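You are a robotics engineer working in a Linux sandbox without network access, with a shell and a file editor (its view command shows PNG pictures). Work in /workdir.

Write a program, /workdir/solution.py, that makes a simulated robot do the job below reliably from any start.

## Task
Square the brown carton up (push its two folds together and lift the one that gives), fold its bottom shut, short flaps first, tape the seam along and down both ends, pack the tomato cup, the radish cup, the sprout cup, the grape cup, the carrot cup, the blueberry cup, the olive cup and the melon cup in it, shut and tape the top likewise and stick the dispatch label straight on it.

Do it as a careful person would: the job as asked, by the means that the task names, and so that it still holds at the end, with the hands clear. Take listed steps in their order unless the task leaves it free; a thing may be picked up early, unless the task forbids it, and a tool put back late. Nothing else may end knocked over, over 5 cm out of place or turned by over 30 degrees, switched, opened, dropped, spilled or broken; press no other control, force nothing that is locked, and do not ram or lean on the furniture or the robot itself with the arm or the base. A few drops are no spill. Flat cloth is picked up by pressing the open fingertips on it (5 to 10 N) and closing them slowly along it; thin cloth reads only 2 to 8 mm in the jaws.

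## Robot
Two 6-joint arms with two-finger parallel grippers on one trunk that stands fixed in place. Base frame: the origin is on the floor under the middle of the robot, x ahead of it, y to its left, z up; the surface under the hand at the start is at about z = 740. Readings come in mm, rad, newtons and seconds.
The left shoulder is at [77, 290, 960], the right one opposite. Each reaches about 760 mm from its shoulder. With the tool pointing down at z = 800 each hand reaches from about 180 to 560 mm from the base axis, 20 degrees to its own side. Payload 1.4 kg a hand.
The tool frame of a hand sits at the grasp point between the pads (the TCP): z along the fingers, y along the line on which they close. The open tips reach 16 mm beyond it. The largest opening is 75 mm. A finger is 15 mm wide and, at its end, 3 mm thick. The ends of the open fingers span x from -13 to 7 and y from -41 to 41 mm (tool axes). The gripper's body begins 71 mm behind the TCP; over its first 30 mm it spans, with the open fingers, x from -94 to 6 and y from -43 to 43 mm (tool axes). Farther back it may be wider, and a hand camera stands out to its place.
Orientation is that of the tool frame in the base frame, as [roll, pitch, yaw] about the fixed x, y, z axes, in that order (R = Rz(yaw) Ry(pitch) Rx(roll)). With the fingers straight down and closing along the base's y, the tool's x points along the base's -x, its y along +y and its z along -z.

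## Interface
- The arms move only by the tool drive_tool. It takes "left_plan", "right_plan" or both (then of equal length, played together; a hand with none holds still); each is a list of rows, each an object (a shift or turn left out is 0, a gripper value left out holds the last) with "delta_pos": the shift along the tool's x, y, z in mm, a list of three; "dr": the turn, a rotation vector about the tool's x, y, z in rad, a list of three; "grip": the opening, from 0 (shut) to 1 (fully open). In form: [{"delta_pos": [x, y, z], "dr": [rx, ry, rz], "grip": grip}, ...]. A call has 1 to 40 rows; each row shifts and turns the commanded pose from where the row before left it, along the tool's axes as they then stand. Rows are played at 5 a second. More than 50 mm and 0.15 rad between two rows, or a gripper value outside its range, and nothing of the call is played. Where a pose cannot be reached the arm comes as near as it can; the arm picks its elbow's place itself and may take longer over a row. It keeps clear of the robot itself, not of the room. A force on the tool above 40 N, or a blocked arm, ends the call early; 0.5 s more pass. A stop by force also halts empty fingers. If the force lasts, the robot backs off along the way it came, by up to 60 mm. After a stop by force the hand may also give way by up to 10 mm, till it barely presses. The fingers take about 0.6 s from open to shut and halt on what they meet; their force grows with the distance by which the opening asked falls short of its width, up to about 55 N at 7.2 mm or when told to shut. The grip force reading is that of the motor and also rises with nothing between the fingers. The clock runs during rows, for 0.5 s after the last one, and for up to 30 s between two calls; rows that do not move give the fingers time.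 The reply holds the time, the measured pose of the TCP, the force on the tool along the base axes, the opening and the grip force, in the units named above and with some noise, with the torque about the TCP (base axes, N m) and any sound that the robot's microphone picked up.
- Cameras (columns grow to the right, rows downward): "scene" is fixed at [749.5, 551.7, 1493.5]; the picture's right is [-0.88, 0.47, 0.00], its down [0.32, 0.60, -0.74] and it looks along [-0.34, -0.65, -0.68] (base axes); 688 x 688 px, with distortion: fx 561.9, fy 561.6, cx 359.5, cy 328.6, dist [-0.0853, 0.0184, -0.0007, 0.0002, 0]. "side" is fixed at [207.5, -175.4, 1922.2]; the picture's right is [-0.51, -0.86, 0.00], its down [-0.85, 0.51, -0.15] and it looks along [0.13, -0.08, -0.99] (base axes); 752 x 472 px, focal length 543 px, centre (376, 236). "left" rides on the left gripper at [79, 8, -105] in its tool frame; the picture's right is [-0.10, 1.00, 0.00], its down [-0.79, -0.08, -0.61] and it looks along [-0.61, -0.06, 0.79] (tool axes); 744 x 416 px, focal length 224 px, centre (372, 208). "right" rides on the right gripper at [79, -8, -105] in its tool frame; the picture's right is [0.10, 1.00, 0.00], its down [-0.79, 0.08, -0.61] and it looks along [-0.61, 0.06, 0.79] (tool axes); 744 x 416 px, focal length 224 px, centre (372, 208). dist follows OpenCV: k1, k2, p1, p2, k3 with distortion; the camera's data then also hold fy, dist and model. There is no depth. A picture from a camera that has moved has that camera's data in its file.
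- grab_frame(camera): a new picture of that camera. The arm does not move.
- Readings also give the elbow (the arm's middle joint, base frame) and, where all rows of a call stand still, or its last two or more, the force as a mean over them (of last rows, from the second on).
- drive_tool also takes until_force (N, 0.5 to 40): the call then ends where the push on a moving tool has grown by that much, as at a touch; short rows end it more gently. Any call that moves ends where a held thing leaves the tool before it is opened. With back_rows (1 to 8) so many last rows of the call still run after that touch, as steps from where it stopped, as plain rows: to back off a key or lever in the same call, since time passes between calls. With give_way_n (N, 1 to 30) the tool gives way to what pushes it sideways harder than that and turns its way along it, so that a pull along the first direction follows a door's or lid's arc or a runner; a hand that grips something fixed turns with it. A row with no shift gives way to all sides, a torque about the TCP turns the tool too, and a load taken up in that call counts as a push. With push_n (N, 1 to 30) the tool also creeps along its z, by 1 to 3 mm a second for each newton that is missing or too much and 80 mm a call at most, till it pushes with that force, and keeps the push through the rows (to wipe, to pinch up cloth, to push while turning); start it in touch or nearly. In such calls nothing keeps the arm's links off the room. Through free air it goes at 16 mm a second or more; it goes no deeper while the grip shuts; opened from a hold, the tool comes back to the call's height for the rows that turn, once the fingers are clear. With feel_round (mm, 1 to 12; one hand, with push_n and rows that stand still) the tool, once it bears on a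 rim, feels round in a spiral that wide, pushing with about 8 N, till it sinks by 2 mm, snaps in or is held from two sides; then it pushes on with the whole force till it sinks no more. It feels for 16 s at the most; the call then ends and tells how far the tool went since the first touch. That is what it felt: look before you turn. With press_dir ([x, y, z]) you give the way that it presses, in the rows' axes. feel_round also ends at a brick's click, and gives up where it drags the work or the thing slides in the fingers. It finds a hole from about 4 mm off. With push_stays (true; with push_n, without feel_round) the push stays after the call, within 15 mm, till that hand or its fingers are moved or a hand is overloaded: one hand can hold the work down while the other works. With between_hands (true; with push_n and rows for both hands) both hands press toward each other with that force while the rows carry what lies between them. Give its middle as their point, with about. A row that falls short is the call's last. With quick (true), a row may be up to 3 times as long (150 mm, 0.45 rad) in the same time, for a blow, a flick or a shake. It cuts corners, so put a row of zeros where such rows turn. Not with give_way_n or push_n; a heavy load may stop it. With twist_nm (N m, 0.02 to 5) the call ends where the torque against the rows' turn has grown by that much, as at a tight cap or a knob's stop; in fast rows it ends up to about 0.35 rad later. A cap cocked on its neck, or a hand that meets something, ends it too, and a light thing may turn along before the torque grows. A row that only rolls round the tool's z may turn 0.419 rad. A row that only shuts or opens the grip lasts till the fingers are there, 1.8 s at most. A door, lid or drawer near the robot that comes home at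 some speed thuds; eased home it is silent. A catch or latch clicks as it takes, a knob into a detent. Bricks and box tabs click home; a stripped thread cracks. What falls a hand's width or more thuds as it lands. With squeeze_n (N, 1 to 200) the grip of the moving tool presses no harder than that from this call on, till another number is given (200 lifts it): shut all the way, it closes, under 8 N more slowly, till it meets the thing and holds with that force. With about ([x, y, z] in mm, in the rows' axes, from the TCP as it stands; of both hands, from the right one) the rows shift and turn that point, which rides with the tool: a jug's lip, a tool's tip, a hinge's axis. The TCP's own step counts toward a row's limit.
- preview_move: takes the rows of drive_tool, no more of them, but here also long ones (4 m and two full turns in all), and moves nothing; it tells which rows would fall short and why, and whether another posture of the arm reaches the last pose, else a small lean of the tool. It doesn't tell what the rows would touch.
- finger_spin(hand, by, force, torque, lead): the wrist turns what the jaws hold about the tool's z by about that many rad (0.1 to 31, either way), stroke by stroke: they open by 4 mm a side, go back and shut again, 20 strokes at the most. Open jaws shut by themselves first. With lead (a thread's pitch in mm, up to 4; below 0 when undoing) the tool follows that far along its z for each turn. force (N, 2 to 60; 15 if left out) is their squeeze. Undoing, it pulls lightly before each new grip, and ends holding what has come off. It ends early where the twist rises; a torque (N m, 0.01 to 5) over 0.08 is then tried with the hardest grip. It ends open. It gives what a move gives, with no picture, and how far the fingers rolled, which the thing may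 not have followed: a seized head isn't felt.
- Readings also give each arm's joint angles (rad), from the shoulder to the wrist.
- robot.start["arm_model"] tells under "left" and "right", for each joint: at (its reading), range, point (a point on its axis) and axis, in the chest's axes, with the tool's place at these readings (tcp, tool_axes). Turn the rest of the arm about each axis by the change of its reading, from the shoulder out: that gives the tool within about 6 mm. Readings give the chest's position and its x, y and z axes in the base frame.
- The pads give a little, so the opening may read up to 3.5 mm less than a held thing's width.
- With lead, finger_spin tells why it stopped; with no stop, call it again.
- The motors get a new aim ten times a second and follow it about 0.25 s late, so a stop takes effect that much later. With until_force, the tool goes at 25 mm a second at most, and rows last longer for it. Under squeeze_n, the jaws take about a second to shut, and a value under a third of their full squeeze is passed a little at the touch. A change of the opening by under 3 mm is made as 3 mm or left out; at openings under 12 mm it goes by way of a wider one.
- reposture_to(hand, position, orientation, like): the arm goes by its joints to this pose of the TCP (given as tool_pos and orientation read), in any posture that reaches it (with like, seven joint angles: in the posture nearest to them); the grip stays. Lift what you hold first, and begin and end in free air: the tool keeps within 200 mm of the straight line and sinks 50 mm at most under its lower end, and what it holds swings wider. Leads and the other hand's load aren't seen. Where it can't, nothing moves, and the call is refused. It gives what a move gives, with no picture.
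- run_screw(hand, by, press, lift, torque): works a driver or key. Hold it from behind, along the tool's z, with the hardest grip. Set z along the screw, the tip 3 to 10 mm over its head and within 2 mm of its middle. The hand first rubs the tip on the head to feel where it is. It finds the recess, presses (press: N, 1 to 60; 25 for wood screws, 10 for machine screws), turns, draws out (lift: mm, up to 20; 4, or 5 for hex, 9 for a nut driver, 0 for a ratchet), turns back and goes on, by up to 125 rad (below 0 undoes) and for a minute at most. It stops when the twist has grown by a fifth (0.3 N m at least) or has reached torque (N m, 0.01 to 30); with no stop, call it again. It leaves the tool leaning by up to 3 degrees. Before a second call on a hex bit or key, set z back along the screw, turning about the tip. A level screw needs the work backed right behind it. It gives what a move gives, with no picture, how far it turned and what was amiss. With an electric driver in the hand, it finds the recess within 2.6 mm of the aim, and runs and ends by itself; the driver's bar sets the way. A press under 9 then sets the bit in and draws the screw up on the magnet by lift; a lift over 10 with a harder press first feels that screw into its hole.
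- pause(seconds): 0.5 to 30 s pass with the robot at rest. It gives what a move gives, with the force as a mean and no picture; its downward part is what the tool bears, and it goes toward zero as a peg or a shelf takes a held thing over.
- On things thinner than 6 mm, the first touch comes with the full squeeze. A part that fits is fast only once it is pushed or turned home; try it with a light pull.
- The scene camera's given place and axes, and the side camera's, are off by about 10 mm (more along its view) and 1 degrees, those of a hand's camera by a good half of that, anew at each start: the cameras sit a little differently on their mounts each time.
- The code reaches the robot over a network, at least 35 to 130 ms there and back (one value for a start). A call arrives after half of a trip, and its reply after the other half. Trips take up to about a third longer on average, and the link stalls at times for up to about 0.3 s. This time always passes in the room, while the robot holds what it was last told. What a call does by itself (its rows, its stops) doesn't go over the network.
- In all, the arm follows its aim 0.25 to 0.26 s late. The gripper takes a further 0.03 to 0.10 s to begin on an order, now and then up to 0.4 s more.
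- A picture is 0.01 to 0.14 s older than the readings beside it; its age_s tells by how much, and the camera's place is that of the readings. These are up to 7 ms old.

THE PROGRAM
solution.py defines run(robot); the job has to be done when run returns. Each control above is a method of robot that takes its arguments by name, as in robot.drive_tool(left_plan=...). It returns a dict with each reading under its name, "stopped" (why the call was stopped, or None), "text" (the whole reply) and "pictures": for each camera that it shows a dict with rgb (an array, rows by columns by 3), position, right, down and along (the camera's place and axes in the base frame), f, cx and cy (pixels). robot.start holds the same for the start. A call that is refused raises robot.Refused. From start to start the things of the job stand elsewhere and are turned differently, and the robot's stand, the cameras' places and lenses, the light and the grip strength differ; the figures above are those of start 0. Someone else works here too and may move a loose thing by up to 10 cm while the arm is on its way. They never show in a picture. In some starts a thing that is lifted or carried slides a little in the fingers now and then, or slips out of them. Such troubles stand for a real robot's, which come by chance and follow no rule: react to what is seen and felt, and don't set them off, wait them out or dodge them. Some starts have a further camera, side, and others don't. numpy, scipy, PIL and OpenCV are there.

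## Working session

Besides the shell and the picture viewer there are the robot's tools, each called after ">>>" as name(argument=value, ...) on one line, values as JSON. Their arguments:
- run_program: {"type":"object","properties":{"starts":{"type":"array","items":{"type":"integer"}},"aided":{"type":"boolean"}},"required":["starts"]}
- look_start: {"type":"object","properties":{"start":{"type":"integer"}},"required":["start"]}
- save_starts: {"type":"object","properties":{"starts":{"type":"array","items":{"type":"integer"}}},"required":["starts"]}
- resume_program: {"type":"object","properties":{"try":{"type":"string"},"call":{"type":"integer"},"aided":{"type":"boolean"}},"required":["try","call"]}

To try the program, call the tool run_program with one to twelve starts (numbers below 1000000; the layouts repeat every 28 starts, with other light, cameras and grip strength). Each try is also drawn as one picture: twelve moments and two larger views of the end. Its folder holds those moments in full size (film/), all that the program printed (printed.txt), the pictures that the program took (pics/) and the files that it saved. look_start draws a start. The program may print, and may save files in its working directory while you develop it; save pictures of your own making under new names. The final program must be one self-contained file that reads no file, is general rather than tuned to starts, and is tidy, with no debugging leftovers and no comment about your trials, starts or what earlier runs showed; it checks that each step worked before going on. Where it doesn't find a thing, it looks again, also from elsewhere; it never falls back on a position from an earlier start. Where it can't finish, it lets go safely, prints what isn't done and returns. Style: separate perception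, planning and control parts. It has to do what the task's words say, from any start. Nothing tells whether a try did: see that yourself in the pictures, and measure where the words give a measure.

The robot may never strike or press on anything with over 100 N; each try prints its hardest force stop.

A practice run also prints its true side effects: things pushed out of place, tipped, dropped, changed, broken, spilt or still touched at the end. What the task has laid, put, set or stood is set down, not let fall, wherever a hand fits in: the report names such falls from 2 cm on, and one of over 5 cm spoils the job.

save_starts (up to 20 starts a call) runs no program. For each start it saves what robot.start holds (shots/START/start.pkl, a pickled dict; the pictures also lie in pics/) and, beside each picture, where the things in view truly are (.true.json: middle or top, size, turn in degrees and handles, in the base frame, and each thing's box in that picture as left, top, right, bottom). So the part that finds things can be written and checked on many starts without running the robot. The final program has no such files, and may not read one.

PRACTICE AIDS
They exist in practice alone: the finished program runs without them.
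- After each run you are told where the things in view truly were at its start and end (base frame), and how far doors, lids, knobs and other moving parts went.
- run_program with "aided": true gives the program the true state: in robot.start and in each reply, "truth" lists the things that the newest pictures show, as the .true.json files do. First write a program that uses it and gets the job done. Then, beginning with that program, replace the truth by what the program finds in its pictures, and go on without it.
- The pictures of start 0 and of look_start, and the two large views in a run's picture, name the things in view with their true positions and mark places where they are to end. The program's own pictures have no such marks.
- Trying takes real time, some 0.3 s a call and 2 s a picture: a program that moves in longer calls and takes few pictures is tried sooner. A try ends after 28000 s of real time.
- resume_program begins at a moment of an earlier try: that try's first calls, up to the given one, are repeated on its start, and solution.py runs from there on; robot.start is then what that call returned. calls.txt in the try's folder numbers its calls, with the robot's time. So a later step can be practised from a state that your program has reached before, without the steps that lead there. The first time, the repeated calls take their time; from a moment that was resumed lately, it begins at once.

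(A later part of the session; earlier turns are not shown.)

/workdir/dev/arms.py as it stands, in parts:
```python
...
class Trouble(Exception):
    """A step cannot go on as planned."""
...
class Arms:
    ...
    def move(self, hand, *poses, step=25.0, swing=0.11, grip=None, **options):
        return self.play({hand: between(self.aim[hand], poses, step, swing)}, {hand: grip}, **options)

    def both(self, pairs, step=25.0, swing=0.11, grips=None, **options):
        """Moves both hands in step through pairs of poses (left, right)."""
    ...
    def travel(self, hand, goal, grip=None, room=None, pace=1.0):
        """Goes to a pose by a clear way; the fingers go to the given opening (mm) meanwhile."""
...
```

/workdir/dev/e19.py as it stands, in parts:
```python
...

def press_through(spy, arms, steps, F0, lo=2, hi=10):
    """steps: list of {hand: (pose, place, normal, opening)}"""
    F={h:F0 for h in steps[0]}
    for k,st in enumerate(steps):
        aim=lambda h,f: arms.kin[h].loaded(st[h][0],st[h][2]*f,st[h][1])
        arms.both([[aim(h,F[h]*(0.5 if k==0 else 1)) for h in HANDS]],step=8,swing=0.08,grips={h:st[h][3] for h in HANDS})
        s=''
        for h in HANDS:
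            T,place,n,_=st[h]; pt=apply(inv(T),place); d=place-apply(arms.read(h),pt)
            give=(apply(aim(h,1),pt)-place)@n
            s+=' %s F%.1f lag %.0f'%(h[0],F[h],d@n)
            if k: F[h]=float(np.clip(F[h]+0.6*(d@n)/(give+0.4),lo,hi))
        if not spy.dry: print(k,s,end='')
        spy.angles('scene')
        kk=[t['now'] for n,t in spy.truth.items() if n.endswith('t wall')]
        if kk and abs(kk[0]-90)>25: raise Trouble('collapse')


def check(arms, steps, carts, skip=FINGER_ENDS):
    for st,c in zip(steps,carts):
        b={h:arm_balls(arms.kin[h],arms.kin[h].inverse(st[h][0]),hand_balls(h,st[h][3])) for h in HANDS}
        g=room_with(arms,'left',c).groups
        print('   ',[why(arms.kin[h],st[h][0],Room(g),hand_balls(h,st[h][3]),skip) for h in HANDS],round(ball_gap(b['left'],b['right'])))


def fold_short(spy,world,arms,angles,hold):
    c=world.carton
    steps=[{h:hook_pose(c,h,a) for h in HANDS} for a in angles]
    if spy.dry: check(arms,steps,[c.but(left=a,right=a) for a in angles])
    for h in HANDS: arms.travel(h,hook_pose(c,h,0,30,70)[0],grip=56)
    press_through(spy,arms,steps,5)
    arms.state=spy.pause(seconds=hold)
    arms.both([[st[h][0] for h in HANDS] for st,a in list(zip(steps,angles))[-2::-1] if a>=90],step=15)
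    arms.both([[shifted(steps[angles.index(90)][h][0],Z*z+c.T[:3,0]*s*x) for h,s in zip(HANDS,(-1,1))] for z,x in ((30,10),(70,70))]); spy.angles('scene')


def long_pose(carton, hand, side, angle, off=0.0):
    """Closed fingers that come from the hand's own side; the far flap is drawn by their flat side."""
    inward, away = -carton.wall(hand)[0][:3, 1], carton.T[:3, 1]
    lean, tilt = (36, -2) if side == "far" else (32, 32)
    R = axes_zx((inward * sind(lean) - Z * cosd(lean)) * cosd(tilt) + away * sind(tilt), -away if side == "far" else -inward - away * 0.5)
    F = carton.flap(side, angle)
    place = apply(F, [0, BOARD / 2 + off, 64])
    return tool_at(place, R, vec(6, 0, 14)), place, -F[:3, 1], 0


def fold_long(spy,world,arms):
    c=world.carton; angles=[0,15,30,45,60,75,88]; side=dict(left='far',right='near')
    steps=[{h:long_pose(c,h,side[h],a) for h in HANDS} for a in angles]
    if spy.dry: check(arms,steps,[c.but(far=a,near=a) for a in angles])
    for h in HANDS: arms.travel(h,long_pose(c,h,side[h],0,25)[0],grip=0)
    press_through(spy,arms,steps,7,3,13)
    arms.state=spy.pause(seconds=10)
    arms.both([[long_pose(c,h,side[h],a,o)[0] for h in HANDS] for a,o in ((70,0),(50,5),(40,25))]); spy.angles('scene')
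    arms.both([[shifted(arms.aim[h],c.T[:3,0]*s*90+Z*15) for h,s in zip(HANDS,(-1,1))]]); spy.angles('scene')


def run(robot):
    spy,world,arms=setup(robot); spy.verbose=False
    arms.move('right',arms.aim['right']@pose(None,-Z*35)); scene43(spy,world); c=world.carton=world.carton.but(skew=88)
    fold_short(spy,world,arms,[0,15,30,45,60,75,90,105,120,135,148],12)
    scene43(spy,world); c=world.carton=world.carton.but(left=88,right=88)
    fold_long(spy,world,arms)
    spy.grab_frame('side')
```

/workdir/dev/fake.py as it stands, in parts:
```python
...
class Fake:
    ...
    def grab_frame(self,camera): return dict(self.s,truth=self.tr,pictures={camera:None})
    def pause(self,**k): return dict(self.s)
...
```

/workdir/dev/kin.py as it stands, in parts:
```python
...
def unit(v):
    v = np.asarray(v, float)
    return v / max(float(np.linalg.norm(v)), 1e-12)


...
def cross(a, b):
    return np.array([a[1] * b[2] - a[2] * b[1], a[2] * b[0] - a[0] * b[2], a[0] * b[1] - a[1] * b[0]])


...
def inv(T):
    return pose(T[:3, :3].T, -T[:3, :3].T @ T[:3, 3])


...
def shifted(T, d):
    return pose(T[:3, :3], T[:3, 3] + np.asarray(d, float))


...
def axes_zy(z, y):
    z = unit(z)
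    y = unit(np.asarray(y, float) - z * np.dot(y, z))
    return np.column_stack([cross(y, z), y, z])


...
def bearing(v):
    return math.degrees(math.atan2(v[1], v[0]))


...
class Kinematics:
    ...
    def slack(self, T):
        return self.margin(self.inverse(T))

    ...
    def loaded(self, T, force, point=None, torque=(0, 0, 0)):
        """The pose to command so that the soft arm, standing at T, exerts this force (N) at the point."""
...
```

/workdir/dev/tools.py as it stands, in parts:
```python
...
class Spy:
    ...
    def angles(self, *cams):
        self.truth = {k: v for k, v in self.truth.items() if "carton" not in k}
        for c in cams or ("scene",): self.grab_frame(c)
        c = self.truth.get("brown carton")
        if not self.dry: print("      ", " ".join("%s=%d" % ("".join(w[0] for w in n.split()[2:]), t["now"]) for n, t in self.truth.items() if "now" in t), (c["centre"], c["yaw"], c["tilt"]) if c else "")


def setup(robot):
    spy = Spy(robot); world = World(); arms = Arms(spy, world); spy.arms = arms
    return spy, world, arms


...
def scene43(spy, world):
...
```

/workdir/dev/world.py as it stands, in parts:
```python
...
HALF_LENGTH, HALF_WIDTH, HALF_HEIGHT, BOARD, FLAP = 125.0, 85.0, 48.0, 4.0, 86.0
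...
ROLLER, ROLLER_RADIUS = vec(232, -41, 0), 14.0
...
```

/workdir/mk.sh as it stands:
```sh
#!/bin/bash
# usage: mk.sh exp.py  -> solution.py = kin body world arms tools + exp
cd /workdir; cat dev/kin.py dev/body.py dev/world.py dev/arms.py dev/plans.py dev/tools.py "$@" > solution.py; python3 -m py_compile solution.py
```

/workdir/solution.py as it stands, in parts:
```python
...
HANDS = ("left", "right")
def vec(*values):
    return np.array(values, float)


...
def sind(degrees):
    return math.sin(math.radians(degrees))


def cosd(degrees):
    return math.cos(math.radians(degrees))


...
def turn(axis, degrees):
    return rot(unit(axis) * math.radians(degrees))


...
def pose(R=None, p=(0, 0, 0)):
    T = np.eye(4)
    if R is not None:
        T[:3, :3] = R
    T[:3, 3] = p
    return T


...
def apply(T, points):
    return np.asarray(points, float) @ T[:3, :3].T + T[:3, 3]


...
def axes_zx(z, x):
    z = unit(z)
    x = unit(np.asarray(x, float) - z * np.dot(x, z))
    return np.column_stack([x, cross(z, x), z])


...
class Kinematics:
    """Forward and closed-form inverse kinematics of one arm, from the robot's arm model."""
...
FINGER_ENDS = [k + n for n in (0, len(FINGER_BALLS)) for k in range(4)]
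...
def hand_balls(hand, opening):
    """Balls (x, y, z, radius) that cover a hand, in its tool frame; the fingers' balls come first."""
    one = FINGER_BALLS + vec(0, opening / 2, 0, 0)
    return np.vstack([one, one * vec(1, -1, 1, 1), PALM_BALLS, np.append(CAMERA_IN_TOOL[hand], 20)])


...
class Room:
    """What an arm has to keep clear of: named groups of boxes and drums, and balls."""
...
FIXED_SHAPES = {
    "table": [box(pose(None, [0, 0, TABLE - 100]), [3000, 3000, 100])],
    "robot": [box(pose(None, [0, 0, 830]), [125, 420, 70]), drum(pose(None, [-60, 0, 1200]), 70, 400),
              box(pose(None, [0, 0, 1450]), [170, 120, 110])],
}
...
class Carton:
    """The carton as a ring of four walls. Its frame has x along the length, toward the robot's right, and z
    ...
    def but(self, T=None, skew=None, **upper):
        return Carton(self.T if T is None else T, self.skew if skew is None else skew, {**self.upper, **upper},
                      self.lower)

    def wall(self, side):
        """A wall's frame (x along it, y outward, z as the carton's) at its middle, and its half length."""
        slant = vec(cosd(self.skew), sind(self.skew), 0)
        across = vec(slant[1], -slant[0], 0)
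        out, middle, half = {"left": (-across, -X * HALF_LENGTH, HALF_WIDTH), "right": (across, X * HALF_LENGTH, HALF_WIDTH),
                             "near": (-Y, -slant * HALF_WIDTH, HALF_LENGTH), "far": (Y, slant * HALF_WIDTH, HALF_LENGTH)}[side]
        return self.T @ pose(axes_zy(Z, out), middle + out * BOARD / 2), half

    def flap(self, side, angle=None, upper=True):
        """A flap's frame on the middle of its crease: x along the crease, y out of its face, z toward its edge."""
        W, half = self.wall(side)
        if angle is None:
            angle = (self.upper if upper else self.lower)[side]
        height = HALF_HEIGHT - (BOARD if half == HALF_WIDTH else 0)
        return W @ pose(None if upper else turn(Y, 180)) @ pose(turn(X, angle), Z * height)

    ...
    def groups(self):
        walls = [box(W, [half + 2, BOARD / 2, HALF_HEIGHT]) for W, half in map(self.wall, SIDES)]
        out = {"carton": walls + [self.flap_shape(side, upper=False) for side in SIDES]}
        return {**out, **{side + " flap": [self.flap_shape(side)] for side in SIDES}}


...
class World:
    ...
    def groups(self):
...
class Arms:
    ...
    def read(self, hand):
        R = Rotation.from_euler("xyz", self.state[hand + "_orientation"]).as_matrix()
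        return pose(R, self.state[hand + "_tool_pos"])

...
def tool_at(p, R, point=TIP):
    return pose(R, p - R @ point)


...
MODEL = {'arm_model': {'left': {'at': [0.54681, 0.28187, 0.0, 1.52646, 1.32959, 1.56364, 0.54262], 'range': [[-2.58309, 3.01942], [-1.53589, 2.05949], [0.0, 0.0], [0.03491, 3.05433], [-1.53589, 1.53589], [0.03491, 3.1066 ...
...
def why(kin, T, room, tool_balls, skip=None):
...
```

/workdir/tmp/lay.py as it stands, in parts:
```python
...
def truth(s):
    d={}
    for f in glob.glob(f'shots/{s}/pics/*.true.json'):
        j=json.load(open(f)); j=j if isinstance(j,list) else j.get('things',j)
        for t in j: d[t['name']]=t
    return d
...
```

```bash
cd /workdir && cat > tmp/t1.py <<'EOF'
import sys; sys.argv=['x']
exec(open('solution.py').read().split('def run(robot)')[0])
kin={h:Kinematics(MODEL,h) for h in HANDS}
c=Carton(pose(turn(Z,-90),[392,13,874]),90).but(left=88,right=88)
for hand,side in (('left','far'),('right','near'),('right','far'),('left','near')):
  print(hand,side)
  inward, away = -c.wall(hand)[0][:3, 1], c.T[:3, 1]
  for lean,tilt in ((36,-2),(36,10),(45,10),(50,0),(55,10),(65,10),(75,5),(32,32),(20,45),(45,35)):
    R = axes_zx((inward * sind(lean) - Z * cosd(lean)) * cosd(tilt) + away * sind(tilt), -away if side == "far" else -inward - away * 0.5)
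    s=''
    for a in (0,30,60,88):
        F=c.flap(side,a); place=apply(F,[0,2,64]); T=tool_at(place,R,vec(6,0,14))
        s+=' | '+why(kin[hand],T,Room({**FIXED_SHAPES,**c.but(far=a,near=a).groups()}),hand_balls(hand,0),FINGER_ENDS)
    print(lean,tilt,s)
EOF
./mk.sh dev/e19.py && python3 tmp/t1.py
```

```text
left far
36 -2  | unreachable | j3 0.19 far flap/b4 15 | j3 0.41 far flap/b4 22 | j3 0.56 far flap/b4 20
36 10  | j3 0.47 far flap/b4 -1 | j3 0.62 far flap/b4 8 | j3 0.77 far flap/b4 18 | j3 0.90 far flap/b4 21
45 10  | j3 0.68 far flap/b4 -6 | j3 0.81 far flap/b4 4 | j4 0.92 far flap/b4 13 | j4 0.92 far flap/b4 15
50 0  | j3 0.40 far flap/b4 -1 | j3 0.58 far flap/b4 9 | j4 0.73 far flap/b4 13 | j4 0.73 far flap/b4 11
55 10  | j4 0.73 far flap/b4 -9 | j4 0.74 far flap/b7 -1 | j4 0.76 far flap/b4 7 | j4 0.76 far flap/b4 8
65 10  | j4 0.58 far flap/b22 -19 | j4 0.59 far flap/b22 -10 | j4 0.61 far flap/b22 -4 | j4 0.61 far flap/b22 -1
75 5  | j4 0.38 far flap/b22 -11 | j4 0.39 far flap/b22 -12 | j4 0.40 far flap/b22 -15 | j4 0.41 far flap/b22 -19
32 32  | j3 1.02 far flap/b4 3 | j3 1.09 far flap/b4 3 | j2 1.20 far flap/b4 11 | j2 1.08 far flap/b4 21
20 45  | j3 1.12 far flap/b4 11 | j3 1.17 far flap/b4 8 | j2 1.15 far flap/b4 12 | j2 1.04 near flap/b33 19
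45 35  | j5 1.23 far flap/b4 0 | j2 1.12 far flap/b4 -4 | j2 0.96 far flap/b4 2 | j2 0.86 far flap/b4 12
right near
36 -2  | j3 0.59 near flap/b15 8 | j3 0.56 near flap/b15 8 | j3 0.60 near flap/b15 16 | j3 0.69 near flap/b15 27
36 10  | j3 0.81 near flap/b15 8 | j3 0.81 near flap/b15 12 | j3 0.86 near flap/b15 22 | j3 0.96 near flap/b15 29
45 10  | j3 1.00 near flap/b15 3 | j3 1.00 near flap/b15 7 | j3 1.06 near flap/b15 18 | j4 1.05 near flap/b33 13
50 0  | j4 0.87 near flap/b15 2 | j4 0.84 near flap/b15 1 | j4 0.82 near flap/b15 10 | j4 0.82 near flap/b33 11
55 10  | j2 0.97 near flap/b15 -3 | j4 0.94 near flap/b15 1 | j4 0.91 near flap/b15 12 | j4 0.90 near flap/b33 -7
65 10  | j2 0.80 near flap/b15 -10 | j4 0.79 near flap/b15 -6 | j4 0.76 near flap/b33 1 | j4 0.75 carton/b33 -21
75 5  | j4 0.59 near flap/b4 -10 | j4 0.55 near flap/b18 -16 | j4 0.53 near flap/b23 -17 | j4 0.52 carton/b33 -18
32 32  | j3 1.03 near flap/b15 13 | j3 1.08 near flap/b15 23 | j2 1.13 near flap/b15 32 | j2 1.07 near flap/b4 25
20 45  | j4 0.92 near flap/b15 19 | j4 0.98 near flap/b15 30 | j4 1.01 near flap/b4 32 | j4 1.03 near flap/b4 19
45 35  | j2 0.87 near flap/b15 13 | j2 0.90 near flap/b15 23 | j2 0.88 near flap/b33 29 | j2 0.83 near flap/b33 3
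right far
36 -2  | unreachable | j3 0.16 far flap/b15 15 | j3 0.42 far flap/b15 22 | j3 0.57 far flap/b15 20
36 10  | j2 0.43 far flap/b15 -1 | j3 0.62 far flap/b15 8 | j3 0.77 far flap/b15 18 | j3 0.91 far flap/b15 21
45 10  | j2 0.69 far flap/b15 -6 | j3 0.83 far flap/b15 4 | j4 0.95 far flap/b15 13 | j4 0.95 far flap/b15 15
50 0  | j2 0.35 far flap/b15 -1 | j3 0.62 far flap/b15 9 | j4 0.75 far flap/b15 13 | j4 0.76 far flap/b15 11
55 10  | j4 0.76 far flap/b15 -9 | j4 0.78 far flap/b18 -1 | j4 0.79 far flap/b15 7 | j4 0.80 far flap/b15 8
65 10  | j4 0.62 far flap/b23 -19 | j4 0.64 far flap/b23 -10 | j4 0.65 far flap/b23 -4 | j4 0.66 far flap/b23 -1
75 5  | j4 0.42 far flap/b23 -11 | j4 0.44 far flap/b23 -12 | j4 0.45 far flap/b23 -15 | j4 0.46 far flap/b23 -19
32 32  | j3 1.01 far flap/b15 3 | j3 1.08 far flap/b15 2 | j3 1.19 far flap/b15 11 | j2 1.14 far flap/b15 21
20 45  | j3 1.09 far flap/b15 11 | j3 1.14 far flap/b15 8 | j4 1.22 far flap/b15 12 | j2 1.12 near flap/b33 20
45 35  | j5 1.19 far flap/b15 0 | j5 1.17 far flap/b15 -4 | j2 1.02 far flap/b15 2 | j2 0.91 far flap/b15 12
left near
36 -2  | j3 0.58 near flap/b4 8 | j3 0.55 near flap/b4 9 | j3 0.59 near flap/b4 17 | j3 0.68 near flap/b4 27
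36 10  | j3 0.80 near flap/b4 8 | j3 0.80 near flap/b4 12 | j3 0.86 near flap/b4 22 | j3 0.96 near flap/b4 30
45 10  | j3 0.98 near flap/b4 4 | j3 0.98 near flap/b4 8 | j4 1.03 near flap/b4 18 | j4 1.02 near flap/b33 13
50 0  | j4 0.83 near flap/b4 2 | j4 0.81 near flap/b4 1 | j4 0.79 near flap/b4 10 | j4 0.79 near flap/b33 11
55 10  | j2 0.93 near flap/b4 -3 | j4 0.89 near flap/b4 2 | j4 0.86 near flap/b4 13 | j4 0.86 near flap/b33 -7
65 10  | j2 0.77 near flap/b4 -10 | j4 0.73 near flap/b4 -5 | j4 0.71 near flap/b33 1 | j4 0.70 carton/b33 -21
75 5  | j4 0.52 near flap/b15 -10 | j4 0.49 near flap/b7 -16 | j4 0.47 near flap/b22 -17 | j4 0.46 carton/b33 -18
32 32  | j2 1.04 near flap/b4 13 | j2 1.07 near flap/b4 23 | j2 1.05 near flap/b4 32 | j2 0.98 near flap/b15 25
20 45  | j4 0.94 near flap/b4 19 | j4 1.00 near flap/b4 30 | j4 1.04 near flap/b15 32 | j2 1.00 near flap/b15 19
45 35  | j2 0.80 near flap/b4 13 | j2 0.83 near flap/b4 23 | j2 0.81 near flap/b33 29 | j2 0.75 near flap/b33 3
```

```bash
cd /workdir && sed -i 's/lean, tilt = (36, -2) if side == "far" else (32, 32)/lean, tilt = (42, np.interp(angle, [0, 30], [4, 0])) if side == "far" else (32, 32)/; s/place = apply(F, \[0, BOARD \/ 2 + off, 64\])/place = apply(F, [0, BOARD \/ 2 + off, 64]) + inward * (np.interp(angle, [0, 15], [12, 0]) if side == "far" else 0)/' dev/e19.py && sed -i 's/long_pose(c,h,side\[h\],0,25)/long_pose(c,h,side[h],0,16)/' dev/e19.py && ./mk.sh dev/e19.py && python3 dev/fake.py 43 98 | tail -12
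```

```text
    ['j3 0.58 left flap/b4 22', 'j3 0.59 right flap/b15 23'] 165
    ['j3 0.61 left flap/b4 28', 'j3 0.62 right flap/b15 28'] 134
    ['j3 0.66 left flap/b4 33', 'j3 0.66 far flap/b17 22'] 105
    ['j3 0.71 left flap/b4 35', 'j3 0.71 far flap/b20 16'] 80
    ['j3 0.73 near flap/b33 20', 'j3 0.72 far flap/b20 8'] 77
    ['j3 0.71 near flap/b18 24', 'j3 0.72 far flap/b21 13'] 51
    ['j3 0.69 left flap/b4 28', 'j3 0.72 right flap/b15 27'] 47
    ['j3 0.71 left flap/b4 23', 'j3 0.73 right flap/b15 23'] 37
    ['j3 0.72 left flap/b15 17', 'j3 0.74 right flap/b15 17'] 37
    ['j3 0.70 left flap/b15 10', 'j3 0.71 right flap/b15 10'] 37
    ['j3 0.68 left flap/b15 4', 'j3 0.68 right flap/b15 4'] 43Traceback (most recent call last):
  File "/workdir/dev/fake.py", line 37, in <module>
    G['run'](Fake(st,tr))
    ~~~~~~~~^^^^^^^^^^^^^
  File "solution.py", line 989, in run
    fold_long(spy,world,arms)
    ~~~~~~~~~^^^^^^^^^^^^^^^^
  File "solution.py", line 976, in fold_long
    if spy.dry: check(arms,steps,[c.but(far=a,near=a) for a in angles])
                ~~~~~^^^^^^^^^^^^^^^^^^^^^^^^^^^^^^^^^^^^^^^^^^^^^^^^^^
  File "solution.py", line 947, in check
    b={h:arm_balls(arms.kin[h],arms.kin[h].inverse(st[h][0]),hand_balls(h,st[h][3])) for h in HANDS}
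         ~~~~~~~~~^^^^^^^^^^^^^^^^^^^^^^^^^^^^^^^^^^^^^^^^^^^^^^^^^^^^^^^^^^^^^^^^^^
  File "solution.py", line 258, in arm_balls
    links = kin.chain(q)
  File "solution.py", line 143, in chain
    R = rot(self.axes[k] * (q[k] - self.q0[k]))
                            ~^^^
TypeError: 'NoneType' object is not subscriptable
```

```bash
cd /workdir && python3 - <<'EOF'
import re
s=open('dev/e19.py').read()
s=s.replace("    fold_long(spy,world,arms)\n","    print(c.T[:3,3],bearing(c.T[:3,0]),c.skew)\n    fold_long(spy,world,arms)\n")
s=s.replace("def check(arms, steps, carts, skip=FINGER_ENDS):\n    for st,c in zip(steps,carts):\n","def check(arms, steps, carts, skip=FINGER_ENDS):\n    for st,c in zip(steps,carts):\n        if min(arms.kin[h].slack(st[h][0]) for h in HANDS)<-5: print('unreach',[(st[h][0][:3,3],arms.kin[h].slack(st[h][0])) for h in HANDS]); continue\n")
open('dev/e19.py','w').write(s)
EOF
./mk.sh dev/e19.py && python3 dev/fake.py 43 98 2>&1 | tail -n +12 | head -20
```

```text
[392.2  13.2 874. ] -89.0 81.0
unreach [(array([485. ,  -1.2, 996.3]), -9.0), (array([297.2,  23.3, 999.5]), 1.069950559024842)]
    ['j2 0.06 far flap/b4 9', 'j3 1.09 near flap/b15 18'] 66
    ['j3 0.18 far flap/b4 15', 'j3 1.12 near flap/b15 24'] 43
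    ['j3 0.32 far flap/b4 19', 'j3 1.16 near flap/b15 29'] 23
    ['j3 0.42 far flap/b4 20', 'j2 1.15 near flap/b15 32'] 11
    ['j3 0.51 far flap/b4 18', 'j2 1.12 near flap/b4 30'] 1
    ['j3 0.57 far flap/b4 16', 'j2 1.08 near flap/b33 23'] -2
Traceback (most recent call last):
  File "/workdir/dev/fake.py", line 37, in <module>
    G['run'](Fake(st,tr))
    ~~~~~~~~^^^^^^^^^^^^^
  File "solution.py", line 991, in run
    fold_long(spy,world,arms)
    ~~~~~~~~~^^^^^^^^^^^^^^^^
  File "solution.py", line 978, in fold_long
    for h in HANDS: arms.travel(h,long_pose(c,h,side[h],0,16)[0],grip=0)
                    ~~~~~~~~~~~^^^^^^^^^^^^^^^^^^^^^^^^^^^^^^^^^^^^^^^^^
  File "solution.py", line 595, in travel
    raise Trouble("a pose is out of the %s arm's reach" % hand)
```

```bash
cd /workdir && python3 - <<'EOF'
s=open('dev/e19.py').read()
a=s.index('def long_pose'); b=s.index('def fold_long')
s=s[:a]+'''def long_pose(carton, hand, side, angle, off=0.0):
    """Closed fingers that come from the hand's own side; the far flap is drawn by their flat side."""
    inward, away = -carton.wall(hand)[0][:3, 1], carton.T[:3, 1]
    lean, tilt = (40, 16) if side == "far" else (32, 30)
    R = axes_zx((inward * sind(lean) - Z * cosd(lean)) * cosd(tilt) + away * sind(tilt), -away if side == "far" else -inward - away * 0.5)
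    F = carton.flap(side, angle)
    place, normal = apply(F, [0, BOARD / 2 + off, 64]) - inward * np.interp(angle, [30, 80], [0, 22]), F[:3, 1]
    up = F[:3, :3].T @ R @ vec(0.06, 0, -1)
    point = vec(5, 0, 14)
    if up[1] < 0:
        point, place = point + vec(0.06, 0, -1) * 22 / up[2], place + F[:3, 2] * 22
        normal = F[:3, :3] @ unit([0, up[2], -up[1]])
    return tool_at(place, R, point), place, -normal, 0


'''+s[b:]
s=s.replace("c=world.carton=world.carton.but(left=88,right=88)","c=world.carton=world.carton.but(left=88,right=88,skew=90 if spy.dry else None)")
open('dev/e19.py','w').write(s)
EOF
./mk.sh dev/e19.py && python3 dev/fake.py 43 98 2>&1 | tail -n +12 | head -20
```

```text
[392.2  13.2 874. ] -89.0 90
    ['j3 0.75 far flap/b4 -1', 'j3 1.02 near flap/b15 12'] 71
    ['j3 0.82 far flap/b4 0', 'j3 1.03 near flap/b15 17'] 35
    ['j3 0.89 far flap/b4 2', 'j3 1.06 near flap/b15 22'] 25
    ['j3 0.95 far flap/b4 8', 'j3 1.10 near flap/b15 27'] 22
    ['j3 1.01 far flap/b4 13', 'j2 1.11 near flap/b15 31'] 29
    ['j4 1.06 far flap/b4 16', 'j2 1.06 near flap/b4 31'] 42
    ['j4 1.06 far flap/b4 18', 'j2 1.02 near flap/b4 26'] 43
```

>>> resume_program(try="043_start11", call=98, aided=true)

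```text
start 11: the program ran to its end; ended at 189 s after 53 calls; force stops 0; side effects: none; picture: runs/054_start11/film.png
truly, at the start (base frame, mm): brown carton middle [435.0, 65.0, 742.0], turned -90.0 degrees; tomato cup middle [408.0, 251.0, 770.0], turned 72.0 degrees; brown carton inside top [393.0, 65.0, 828.0], turned -90.0 degrees; radish cup middle [323.0, -532.0, 770.0], turned 174.0 degrees; sprout cup middle [404.0, 373.0, 770.0], turned 97.0 degrees; grape cup middle [504.0, 273.0, 770.0], turned 157.0 degrees; carrot cup middle [660.0, 352.0, 770.0], turned 110.0 degrees; blueberry cup middle [569.0, 384.0, 770.0], turned 164.0 degrees; olive cup middle [620.0, 210.0, 770.0], turned -94.0 degrees; melon cup middle [778.0, 278.0, 770.0], turned -145.0 degrees; dispatch label middle [510.0, -475.0, 815.0], turned -90.0 degrees; brown carton back bottom flap middle [344.0, -105.0, 752.0], turned to 0.0 degrees (shut 90.0, open 0.0); brown carton front bottom flap middle [344.0, 65.0, 742.0], turned to 0.0 degrees (shut 90.0, open 0.0); brown carton left bottom flap middle [348.0, 105.0, 749.0], turned to 0.0 degrees (shut 90.0, open 0.0); brown carton back wall middle [435.0, -105.0, 752.0], turned to 178.0 degrees (shut 90.0, open 0.0); brown carton left wall middle [435.0, 105.0, 749.0], turned to 2.0 degrees (shut 90.0, open 0.0)
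truly, at the end (base frame, mm): brown carton middle [261.0, -58.0, 874.0], turned -58.0 degrees; tomato cup middle [346.0, 475.0, 770.0], turned 82.0 degrees; brown carton inside top [335.0, -13.0, 916.0], turned -58.0 degrees; radish cup middle [323.0, -532.0, 770.0], turned 174.0 degrees; sprout cup middle [414.0, 380.0, 770.0], turned 100.0 degrees; grape cup middle [475.0, 489.0, 770.0], turned 155.0 degrees; carrot cup middle [660.0, 352.0, 770.0], turned 110.0 degrees; blueberry cup middle [569.0, 384.0, 770.0], turned 164.0 degrees; olive cup middle [620.0, 210.0, 770.0], turned -94.0 degrees; melon cup middle [778.0, 278.0, 770.0], turned -145.0 degrees; dispatch label middle [510.0, -475.0, 815.0], turned -90.0 degrees; brown carton front bottom flap middle [286.0, -43.0, 954.0], turned to 42.8 degrees (shut 90.0, open 0.0); brown carton right bottom flap middle [382.0, -86.0, 911.0], turned to 99.4 degrees (shut 90.0, open 0.0); brown carton back bottom flap middle [405.0, 23.0, 964.0], turned to 11.2 degrees (shut 90.0, open 0.0); brown carton right wall middle [404.0, -123.0, 874.0], turned to 87.7 degrees (shut 90.0, open 0.0); brown carton back wall middle [412.0, 28.0, 874.0], turned to 92.3 degrees (shut 90.0, open 0.0)
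truly, parts that move: brown carton back bottom flap turns from 90 (shut) to 0 (open) degrees: 0 at the start, 0 to 20.6 on the way, 11.2 at the end; brown carton front bottom flap turns from 90 (shut) to 0 (open) degrees: 0 at the start, 0 to 81.8 on the way, 42.8 at the end; brown carton left bottom flap turns from 90 (shut) to 0 (open) degrees: 0 at the start, 0 to 160.4 on the way, 97.7 at the end; brown carton back wall turns from 90 (shut) to 0 (open) degrees: 178 at the start, 87.8 to 178 on the way, 92.3 at the end; brown carton left wall turns from 90 (shut) to 0 (open) degrees: 2 at the start, 2 to 92.2 on the way, 91.7 at the end; brown carton right bottom flap turns from 90 (shut) to 0 (open) degrees: -0 at the start, -0 to 163.2 on the way, 99.4 at the end; brown carton right wall turns from 90 (shut) to 0 (open) degrees: 81 at the start, 81 to 92.2 on the way, 87.7 at the end; brown carton left top flap turns from 90 (shut) to 0 (open) degrees: 0.6 at the start, 0.6 to 0.6 on the way, 0.6 at the end
0  l F5.0 lag -4 r F5.0 lag -3       rbf=1 lbf=1 bbf=1 fbf=0 rw=81 ([306.0, 25.0, 874.0], -89.0, 90)
1  l F5.0 lag -2 r F5.0 lag -0       rbf=13 lbf=13 fbf=0 bbf=0 lw=83 ([306.0, 22.0, 874.0], -89.0, 90)
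2  l F4.4 lag 2 r F4.9 lag 4       rbf=23 lbf=22 fbf=0 bbf=0 lw=87 ([305.0, 10.0, 874.0], -85.0, 90)
3  l F5.0 lag 0 r F6.2 lag 3       rbf=42 lbf=42 fbf=0 bbf=0 lw=87 ([305.0, 10.0, 874.0], -85.0, 90)
4  l F5.0 lag -1 r F7.6 lag 2       rbf=61 lbf=63 fbf=0 bbf=0 lw=88 ([306.0, 7.0, 874.0], -84.0, 90)
5  l F4.2 lag -1 r F8.5 lag 2       rbf=80 lbf=82 rw=90 lw=90 fbf=0 ([307.0, 6.0, 874.0], -84.0, 90)
6  l F3.6 lag -1 r F9.5 lag -4       rbf=107 lbf=101 rw=92 lw=92 fbf=0 ([310.0, 5.0, 874.0], -86.0, 90)
7  l F3.4 lag 1 r F8.1 lag -5       lbf=117 rbf=123 rw=92 lw=92 fbf=0 ([309.0, 5.0, 874.0], -86.0, 90)
8  l F3.6 lag -1 r F6.8 lag -7       lbf=134 rbf=139 rw=92 lw=92 ltf=0 ([309.0, 5.0, 874.0], -86.0, 90)
9  l F3.4 lag -1 r F5.5 lag -8       lbf=150 rbf=155 rw=92 lw=92 ltf=0 ([309.0, 5.0, 874.0], -86.0, 90)
10  l F3.2 lag 2 r F4.2 lag -4       lbf=160 rbf=163 lw=92 rw=92 ltf=0 ([309.0, 5.0, 874.0], -86.0, 90)
       lbf=98 rbf=99 lw=91 rw=91 fbf=0 ([309.0, 5.0, 874.0], -86.0, 90)
[395.6  13.6 874. ] -86.0 91.7
0  l F7.0 lag -7 r F7.0 lag -2       bbf=5 fbf=4 bw=92 rbf=99 lbf=97 ([315.0, 5.0, 874.0], -81.0, 90)
1  l F7.0 lag -2 r F7.0 lag 0       bbf=14 fbf=17 bw=92 rbf=99 lbf=97 ([313.0, 4.0, 874.0], -80.0, 90)
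2  l F6.7 lag 6 r F7.0 lag 4       bbf=16 fbf=36 bw=88 rbf=99 lbf=97 ([305.0, 2.0, 874.0], -79.0, 90)
3  l F7.5 lag 16 r F8.5 lag 5       bbf=20 fbf=53 rbf=99 bw=87 lbf=97 ([303.0, 1.0, 874.0], -79.0, 90)
4  l F9.6 lag -22 r F11.0 lag -4       bbf=11 fbf=68 bw=92 rbf=99 lbf=97 ([268.0, -50.0, 874.0], -59.0, 90)
5  l F6.4 lag -20 r F9.3 lag -4       bbf=11 bw=92 rbf=99 fbf=67 lbf=97 ([261.0, -58.0, 874.0], -58.0, 90)
6  l F3.0 lag -6 r F8.1 lag -3       bbf=12 bw=92 rbf=99 fbf=76 lbf=97 ([259.0, -60.0, 874.0], -58.0, 90)
       fbf=42 bbf=11 lbf=97 rbf=99 bw=92 ([261.0, -58.0, 874.0], -58.0, 90)
       fbf=42 rbf=99 bbf=11 rw=87 bw=92 ([261.0, -58.0, 874.0], -58.0, 90)
```

```bash
cd /workdir && sed -n '122,134p' runs/054_start11/calls.txt | cut -c1-100
```

```text
122 141.2 s grab_frame
123 142.2 s drive_tool
124 142.3 s grab_frame
125 154.9 s pause
126 157.1 s drive_tool
127 158.7 s drive_tool
128 158.8 s grab_frame
129 159.0 s grab_frame
130 162.2 s drive_tool
131 164.3 s drive_tool
132 165.8 s drive_tool
133 165.9 s grab_frame
134 167.6 s drive_tool
```

```bash
cd /workdir && grep -n -A14 "def gun_grasp" dev/ctl.py | head -50; grep -n -A6 "def gun_at" dev/ctl.py; ls runs/014_start11/pics | head -30
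```

```text
204:def gun_grasp(kind, gam, at, w=0):
205-    return pose(axes_zy(-Z * cd(gam) + X * sd(gam), Y if kind == "P" else -Y), [at, 0, w])
206-
207-
208-def gun_truth(g):
209-    t = g.truth["red tape gun"]
210-    return pose(turn(Z, t["yaw"]), t["handles"][0])
211-
212-
213-def gun_state(g, Q):
214-    G = g.read("right") @ inv(Q)
215-    r = apply(G, ROLLER)
216-    return "roller %s beta %.0f" % (np.round(r), math.degrees(math.atan2(-G[2, 0], G[2, 1])))
217-
218-
197:def gun_at(p, d, beta):
198-    u = -(d * cd(beta) + Z * sd(beta))
199-    v = -d * sd(beta) + Z * cd(beta)
200-    R = np.column_stack([u, v, cross(u, v)])
201-    return pose(R, p - R @ ROLLER)
202-
203-
000_left.json
000_left.png
000_right.json
000_right.png
000_scene.json
000_scene.png
000_side.json
000_side.png
003_right.json
003_right.png
007_right.json
007_right.png
011_right.json
011_right.png
016_right.json
016_right.png
020_right.json
020_right.png
023_right.json
023_right.png
024_scene.json
024_scene.png
025_side.json
025_side.png
```

```bash
cd /workdir && python3 - <<'EOF'
s=open('dev/e19.py').read()
a=s.index('def long_pose'); b=s.index('def fold_long')
c0=s.index('def press_through'); c1=s.index('def fold_short')
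lib=s[:c0]+'''def press_through(spy, arms, steps, F0, lo=2, hi=10, fixed=None, soft=True):
    """steps: list of {hand: (pose, place, normal, opening)}"""
    F=dict(F0) if isinstance(F0,dict) else {h:F0 for h in steps[0]}; fixed=fixed or {}
    for k,st in enumerate(steps):
        aim=lambda h,f: arms.kin[h].loaded(st[h][0],fixed[h] if h in fixed else st[h][2]*f,st[h][1])
        arms.both([[aim(h,F[h]*(0.5 if k==0 and soft else 1)) for h in HANDS]],step=8,swing=0.08,grips={h:st[h][3] for h in HANDS})
        s=''
        for h in HANDS:
            T,place,n,_=st[h]; pt=apply(inv(T),place); d=place-apply(arms.read(h),pt)
            give=(apply(aim(h,1),pt)-place)@n
            s+=' %s F%.1f lag %.0f'%(h[0],F[h],d@n)
            if k and h not in fixed: F[h]=float(np.clip(F[h]+0.6*(d@n)/(give+0.4),lo,hi))
        if not spy.dry: print(k,s,end='')
        spy.angles('scene')
        kk=[t['now'] for n,t in spy.truth.items() if n.endswith('t wall')]
        if kk and abs(kk[0]-90)>25: raise Trouble('collapse')
    return F


'''+s[s.index('def check'):a]+s[a:b].replace('else (32, 30)','else (np.interp(angle, [45, 90], [32, 26]), np.interp(angle, [45, 90], [30, 22]))').replace('np.interp(angle, [30, 80], [0, 22])','np.interp(angle, [30, 80], [-8, 22])')+'''
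def gun_at(p, d, beta):
    u = -(d * cosd(beta) + Z * sind(beta))
    v = -d * sind(beta) + Z * cosd(beta)
    R = np.column_stack([u, v, cross(u, v)])
    return pose(R, p - R @ ROLLER)


def gun_grasp(kind, gam, at, w=0):
    return pose(axes_zy(-Z * cosd(gam) + X * sind(gam), Y if kind == "P" else -Y), [at, 0, w])


def hold_pose(c, lean=58, up=0.0):
    ex=c.T[:3,0]
    R=axes_zx(ex*sind(lean)-Z*cosd(lean),Z)
    place=apply(c.T,[-123,0,HALF_HEIGHT+2+up])
    return tool_at(place,R,vec(-31,0,-12)),place


'''
open('dev/lib2.py','w').write(lib)
open('dev/e20.py','w').write('''
def fold_long(spy,world,arms):
    c=world.carton; side=dict(left='far',right='near'); away=c.T[:3,1]
    mk=lambda L:[dict(left=long_pose(c,'left','far',f),right=long_pose(c,'right','near',n)) for f,n in L]
    A=[(0,0),(10,15),(14,30),(14,45),(13,60),(11,75),(10,88)]; B=[(f,90) for f in (10,20,32,45,60,75,88)]
    if spy.dry: check(arms,mk(A+B),[c.but(far=f,near=n) for f,n in A+B])
    for h in HANDS: arms.travel(h,long_pose(c,h,side[h],0,16)[0],grip=0)
    F=press_through(spy,arms,mk(A),dict(left=5,right=7),3,13)
    press_through(spy,arms,mk(B),dict(left=5.5,right=7),4,13,fixed=dict(right=-Z*20+away*2),soft=False)
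    arms.state=spy.pause(seconds=10)
    arms.both([[long_pose(c,h,side[h],a,o)[0] for h in HANDS] for a,o in ((70,0),(50,5),(45,25))]); spy.angles('scene')
    arms.both([[shifted(arms.aim[h],c.T[:3,0]*s*110+Z*10) for h,s in zip(HANDS,(-1,1))]]); spy.angles('scene')


def run(robot):
    spy,world,arms=setup(robot); spy.verbose=False
    scene43(spy,world); c=world.carton=world.carton.but(left=95,right=95)
    fold_long(spy,world,arms)
    scene43(spy,world); c=world.carton=world.carton.but(left=92,right=92,near=48,far=48)
    arms.travel('left',hold_pose(c,58,85)[0],grip=75); spy.angles('scene')
    spy.verbose=True
    for up,F in ((50,0),(35,8),(20,12),(8,16),(0,20)):
        T,p=hold_pose(c,58,up); arms.move('left',arms.kin['left'].loaded(T,-Z*F+c.T[:3,0]*F*0.15,p),step=8); print(T[:3,3]); spy.angles('scene')
    spy.grab_frame('side'); spy.grab_frame('left')
''')
EOF
./mk.sh dev/lib2.py dev/e20.py && python3 dev/fake.py 54 129 2>&1 | tail -n 22
```

```text
    ['j3 0.87 far flap/b4 -0', 'j3 1.05 near flap/b15 22'] 17
    ['j3 0.87 far flap/b4 -0', 'j3 1.09 near flap/b15 27'] 9
    ['j3 0.87 far flap/b4 -0', 'j3 1.06 near flap/b15 31'] -4
    ['j3 0.86 far flap/b4 -0', 'j3 1.03 near flap/b15 33'] -4
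    ['j3 0.85 far flap/b4 -0', 'j3 1.00 near flap/b4 30'] -2
    ['j3 0.85 far flap/b4 -0', 'j3 1.00 near flap/b4 30'] -2
    ['j3 0.90 far flap/b4 0', 'j3 1.00 near flap/b4 30'] -7
    ['j3 0.95 far flap/b4 2', 'j3 1.00 near flap/b4 30'] 7
    ['j3 1.00 far flap/b4 7', 'j3 1.00 near flap/b4 30'] 17
    ['j3 1.06 far flap/b4 12', 'j3 1.00 far flap/b15 28'] 21
    ['j4 1.10 far flap/b4 16', 'j3 1.00 far flap/b15 28'] 25
    ['j4 1.10 far flap/b4 18', 'j3 1.00 near flap/b4 30'] 29
 40 187.7 run:1021         L[389 110 994] e[0 0 0] a0 F[0 0 0] o75.0 
[388.9 109.7 993.9]
 42 189.2 run:1021         L[387 114 962] e[0 0 0] a0 F[0 0 0] o75.0 
[388.9 109.7 978.9]
 44 190.3 run:1021         L[386 116 939] e[0 0 0] a0 F[0 0 0] o75.0 
[388.9 109.7 963.9]
 46 191.4 run:1021         L[384 119 919] e[0 0 0] a0 F[0 0 0] o75.0 
[388.9 109.7 951.9]
 48 192.5 run:1021         L[382 122 904] e[0 0 0] a0 F[0 0 0] o75.0 
[388.9 109.7 943.9]
```

```bash
cd /workdir && sed -i 's/np.interp(angle, \[30, 80\], \[-8, 22\])/np.interp(angle, [20, 75], [0, 15] if side == "far" else [-8, 42])/' dev/lib2.py && ./mk.sh dev/lib2.py dev/e20.py && python3 dev/fake.py 54 129 2>&1 | head -14 | awk '{printf "%s ", $NF}'
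```

```text
69 39 26 21 18 21 20 20 17 36 38 37 39 41 
```

>>> resume_program(try="054_start11", call=129, aided=true)

```text
start 11: the program crashed; ended at 200 s after 37 calls; force stops 0; side effects: none; picture: runs/055_start11/film.png
truly, at the start (base frame, mm): brown carton middle [435.0, 65.0, 742.0], turned -90.0 degrees; tomato cup middle [408.0, 251.0, 770.0], turned 72.0 degrees; brown carton inside top [393.0, 65.0, 828.0], turned -90.0 degrees; radish cup middle [323.0, -532.0, 770.0], turned 174.0 degrees; sprout cup middle [404.0, 373.0, 770.0], turned 97.0 degrees; grape cup middle [504.0, 273.0, 770.0], turned 157.0 degrees; carrot cup middle [660.0, 352.0, 770.0], turned 110.0 degrees; blueberry cup middle [569.0, 384.0, 770.0], turned 164.0 degrees; olive cup middle [620.0, 210.0, 770.0], turned -94.0 degrees; melon cup middle [778.0, 278.0, 770.0], turned -145.0 degrees; dispatch label middle [510.0, -475.0, 815.0], turned -90.0 degrees; brown carton back bottom flap middle [344.0, -105.0, 752.0], turned to 0.0 degrees (shut 90.0, open 0.0); brown carton front bottom flap middle [344.0, 65.0, 742.0], turned to 0.0 degrees (shut 90.0, open 0.0); brown carton left bottom flap middle [348.0, 105.0, 749.0], turned to 0.0 degrees (shut 90.0, open 0.0); brown carton back wall middle [435.0, -105.0, 752.0], turned to 178.0 degrees (shut 90.0, open 0.0); brown carton left wall middle [435.0, 105.0, 749.0], turned to 2.0 degrees (shut 90.0, open 0.0)
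truly, at the end (base frame, mm): brown carton middle [301.0, -59.0, 874.0], turned -57.0 degrees; tomato cup middle [346.0, 475.0, 770.0], turned 82.0 degrees; brown carton inside top [374.0, -12.0, 916.0], turned -57.0 degrees; radish cup middle [323.0, -532.0, 770.0], turned 174.0 degrees; sprout cup middle [414.0, 380.0, 770.0], turned 100.0 degrees; grape cup middle [475.0, 489.0, 770.0], turned 155.0 degrees; carrot cup middle [660.0, 352.0, 770.0], turned 110.0 degrees; blueberry cup middle [569.0, 384.0, 770.0], turned 164.0 degrees; olive cup middle [620.0, 210.0, 770.0], turned -94.0 degrees; melon cup middle [778.0, 278.0, 770.0], turned -145.0 degrees; dispatch label middle [510.0, -475.0, 815.0], turned -90.0 degrees; brown carton front bottom flap middle [330.0, -40.0, 948.0], turned to 53.6 degrees (shut 90.0, open 0.0); brown carton back bottom flap middle [448.0, 28.0, 965.0], turned to 4.8 degrees (shut 90.0, open 0.0); brown carton right bottom flap middle [423.0, -85.0, 911.0], turned to 99.7 degrees (shut 90.0, open 0.0); brown carton right wall middle [445.0, -121.0, 874.0], turned to 87.7 degrees (shut 90.0, open 0.0); brown carton back wall middle [451.0, 29.0, 874.0], turned to 92.3 degrees (shut 90.0, open 0.0)
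truly, parts that move: brown carton back bottom flap turns from 90 (shut) to 0 (open) degrees: 0 at the start, 0 to 15.9 on the way, 4.8 at the end; brown carton front bottom flap turns from 90 (shut) to 0 (open) degrees: 0 at the start, 0 to 90.6 on the way, 53.6 at the end; brown carton left bottom flap turns from 90 (shut) to 0 (open) degrees: 0 at the start, 0 to 160.4 on the way, 97.9 at the end; brown carton back wall turns from 90 (shut) to 0 (open) degrees: 178 at the start, 87.8 to 178 on the way, 92.3 at the end; brown carton left wall turns from 90 (shut) to 0 (open) degrees: 2 at the start, 2 to 92.2 on the way, 91.7 at the end; brown carton right bottom flap turns from 90 (shut) to 0 (open) degrees: -0 at the start, -0 to 163.2 on the way, 99.7 at the end; brown carton right wall turns from 90 (shut) to 0 (open) degrees: 81 at the start, 81 to 92.2 on the way, 87.7 at the end; brown carton left top flap turns from 90 (shut) to 0 (open) degrees: 0.6 at the start, 0.6 to 0.6 on the way, 0.6 at the end
0  l F5.0 lag -3 r F7.0 lag -4       bbf=5 fbf=4 bw=92 rbf=99 lbf=97 ([318.0, 4.0, 874.0], -81.0, 90)
1  l F5.0 lag -0 r F7.0 lag -3       bbf=14 fbf=15 bw=92 rbf=99 lbf=97 ([321.0, 4.0, 874.0], -80.0, 90)
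2  l F5.0 lag 3 r F6.3 lag 4       bbf=15 fbf=25 bw=92 rbf=99 lbf=97 ([321.0, 4.0, 874.0], -80.0, 90)
3  l F5.4 lag 2 r F7.6 lag 2       bbf=14 fbf=45 bw=88 rbf=99 lbf=97 ([320.0, -10.0, 874.0], -79.0, 90)
4  l F5.7 lag -1 r F8.7 lag 2       bbf=10 fbf=65 rbf=99 bw=87 lbf=97 ([318.0, -28.0, 874.0], -73.0, 90)
5  l F5.5 lag -6 r F9.6 lag -0       bbf=7 fbf=84 rbf=99 lbf=97 bw=87 ([317.0, -47.0, 874.0], -68.0, 90)
6  l F4.6 lag -6 r F9.4 lag 4       bbf=7 fbf=90 rbf=99 lbf=97 bw=87 ([319.0, -46.0, 874.0], -68.0, 90)
0  l F5.5 lag -6 r F7.0 lag -2       bbf=7 fbf=90 rbf=99 lbf=97 bw=87 ([319.0, -46.0, 874.0], -68.0, 90)
1  l F5.5 lag 3 r F7.0 lag -2       bbf=11 fbf=90 rbf=99 lbf=97 bw=87 ([319.0, -46.0, 874.0], -68.0, 90)
2  l F5.9 lag 9 r F7.0 lag -2       fbf=90 bbf=13 rbf=99 lbf=97 bw=87 ([317.0, -47.0, 874.0], -68.0, 90)
3  l F7.1 lag 18 r F7.0 lag -2       fbf=90 bbf=15 rbf=99 bw=87 lbf=97 ([315.0, -47.0, 874.0], -68.0, 90)
4  l F9.5 lag 15 r F7.0 lag -3       fbf=90 bbf=15 rbf=99 bw=87 lbf=97 ([311.0, -49.0, 874.0], -68.0, 90)
5  l F11.7 lag 12 r F7.0 lag -3       fbf=90 bbf=14 bw=87 rbf=99 lbf=97 ([306.0, -51.0, 873.0], -68.0, 90)
6  l F13.0 lag 4 r F7.0 lag -4       fbf=90 bbf=15 bw=87 rbf=99 lbf=97 ([303.0, -52.0, 873.0], -68.0, 90)
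       bbf=4 fbf=53 lbf=97 bw=92 rbf=99 ([301.0, -59.0, 874.0], -57.0, 90)
       fbf=53 bbf=4 rbf=99 rw=87 bw=92 ([301.0, -59.0, 874.0], -57.0, 90)
Traceback (most recent call last):
  File "solution.py", line 1018, in run
    arms.travel('left',hold_pose(c,58,85)[0],grip=75); spy.angles('scene')
    ~~~~~~~~~~~^^^^^^^^^^^^^^^^^^^^^^^^^^^^^^^^^^^^^^
  File "solution.py", line 595, in travel
    raise Trouble("a pose is out of the %s arm's reach" % hand)
<run_path>.Trouble: a pose is out of the left arm's reach
```

```bash
cd /workdir && ls runs/055_start11/pics | grep png | tr '\n' ' '; cat mont.py | head -30
```

```text
162_scene.png 163_scene.png 167_scene.png 169_scene.png 171_scene.png 173_scene.png 175_scene.png 177_scene.png 179_scene.png 181_scene.png 183_scene.png 185_scene.png 187_scene.png 189_scene.png 191_scene.png 193_scene.png 197_scene.png 199_scene.png 200_scene.png import sys,glob,cv2,numpy as np,os
# mont.py run pattern [cols] [scale] [first:last]
run=sys.argv[1]
if run=='last': run=sorted(glob.glob('runs/*'),key=os.path.getmtime)[-1]
elif not os.path.isdir(run): run=glob.glob(f'runs/{int(run):03d}_*')[0]
pats=sys.argv[2].split(',')
fs=sorted(f for p in pats for f in glob.glob(f'{run}/pics/*{p}*.png') if not os.path.basename(f).startswith('000'))
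cols=int(sys.argv[3]) if len(sys.argv)>3 else 2
sc=float(sys.argv[4]) if len(sys.argv)>4 else 1
if len(sys.argv)>5 and sys.argv[5]!=':':
    a,b=sys.argv[5].split(':'); fs=fs[int(a) if a else None:int(b) if b else None]
crop=[int(v) for v in sys.argv[6].split(',')] if len(sys.argv)>6 else None
ims=[]
for f in fs:
    im=cv2.imread(f)
    if crop: im=im[crop[1]:crop[3],crop[0]:crop[2]]
    im=cv2.resize(im,None,fx=sc,fy=sc,interpolation=cv2.INTER_AREA if sc<1 else cv2.INTER_CUBIC)
    cv2.putText(im,os.path.basename(f)[:-4],(4,14),0,0.5,(0,255,255),1); ims.append(im)
H=max(i.shape[0] for i in ims);W=max(i.shape[1] for i in ims)
rows=(len(ims)+cols-1)//cols
out=np.zeros((rows*H,cols*W,3),np.uint8)
for k,i in enumerate(ims): out[k//cols*H:k//cols*H+i.shape[0],k%cols*W:k%cols*W+i.shape[1]]=i
cv2.imwrite('tmp/m.png',out); print(run,len(ims),out.shape)
```

```bash
cd /workdir && python3 mont.py 55 scene 3 1.5 10:16 290,100,560,340
```

```text
runs/055_start11 6 (720, 1215, 3)
```

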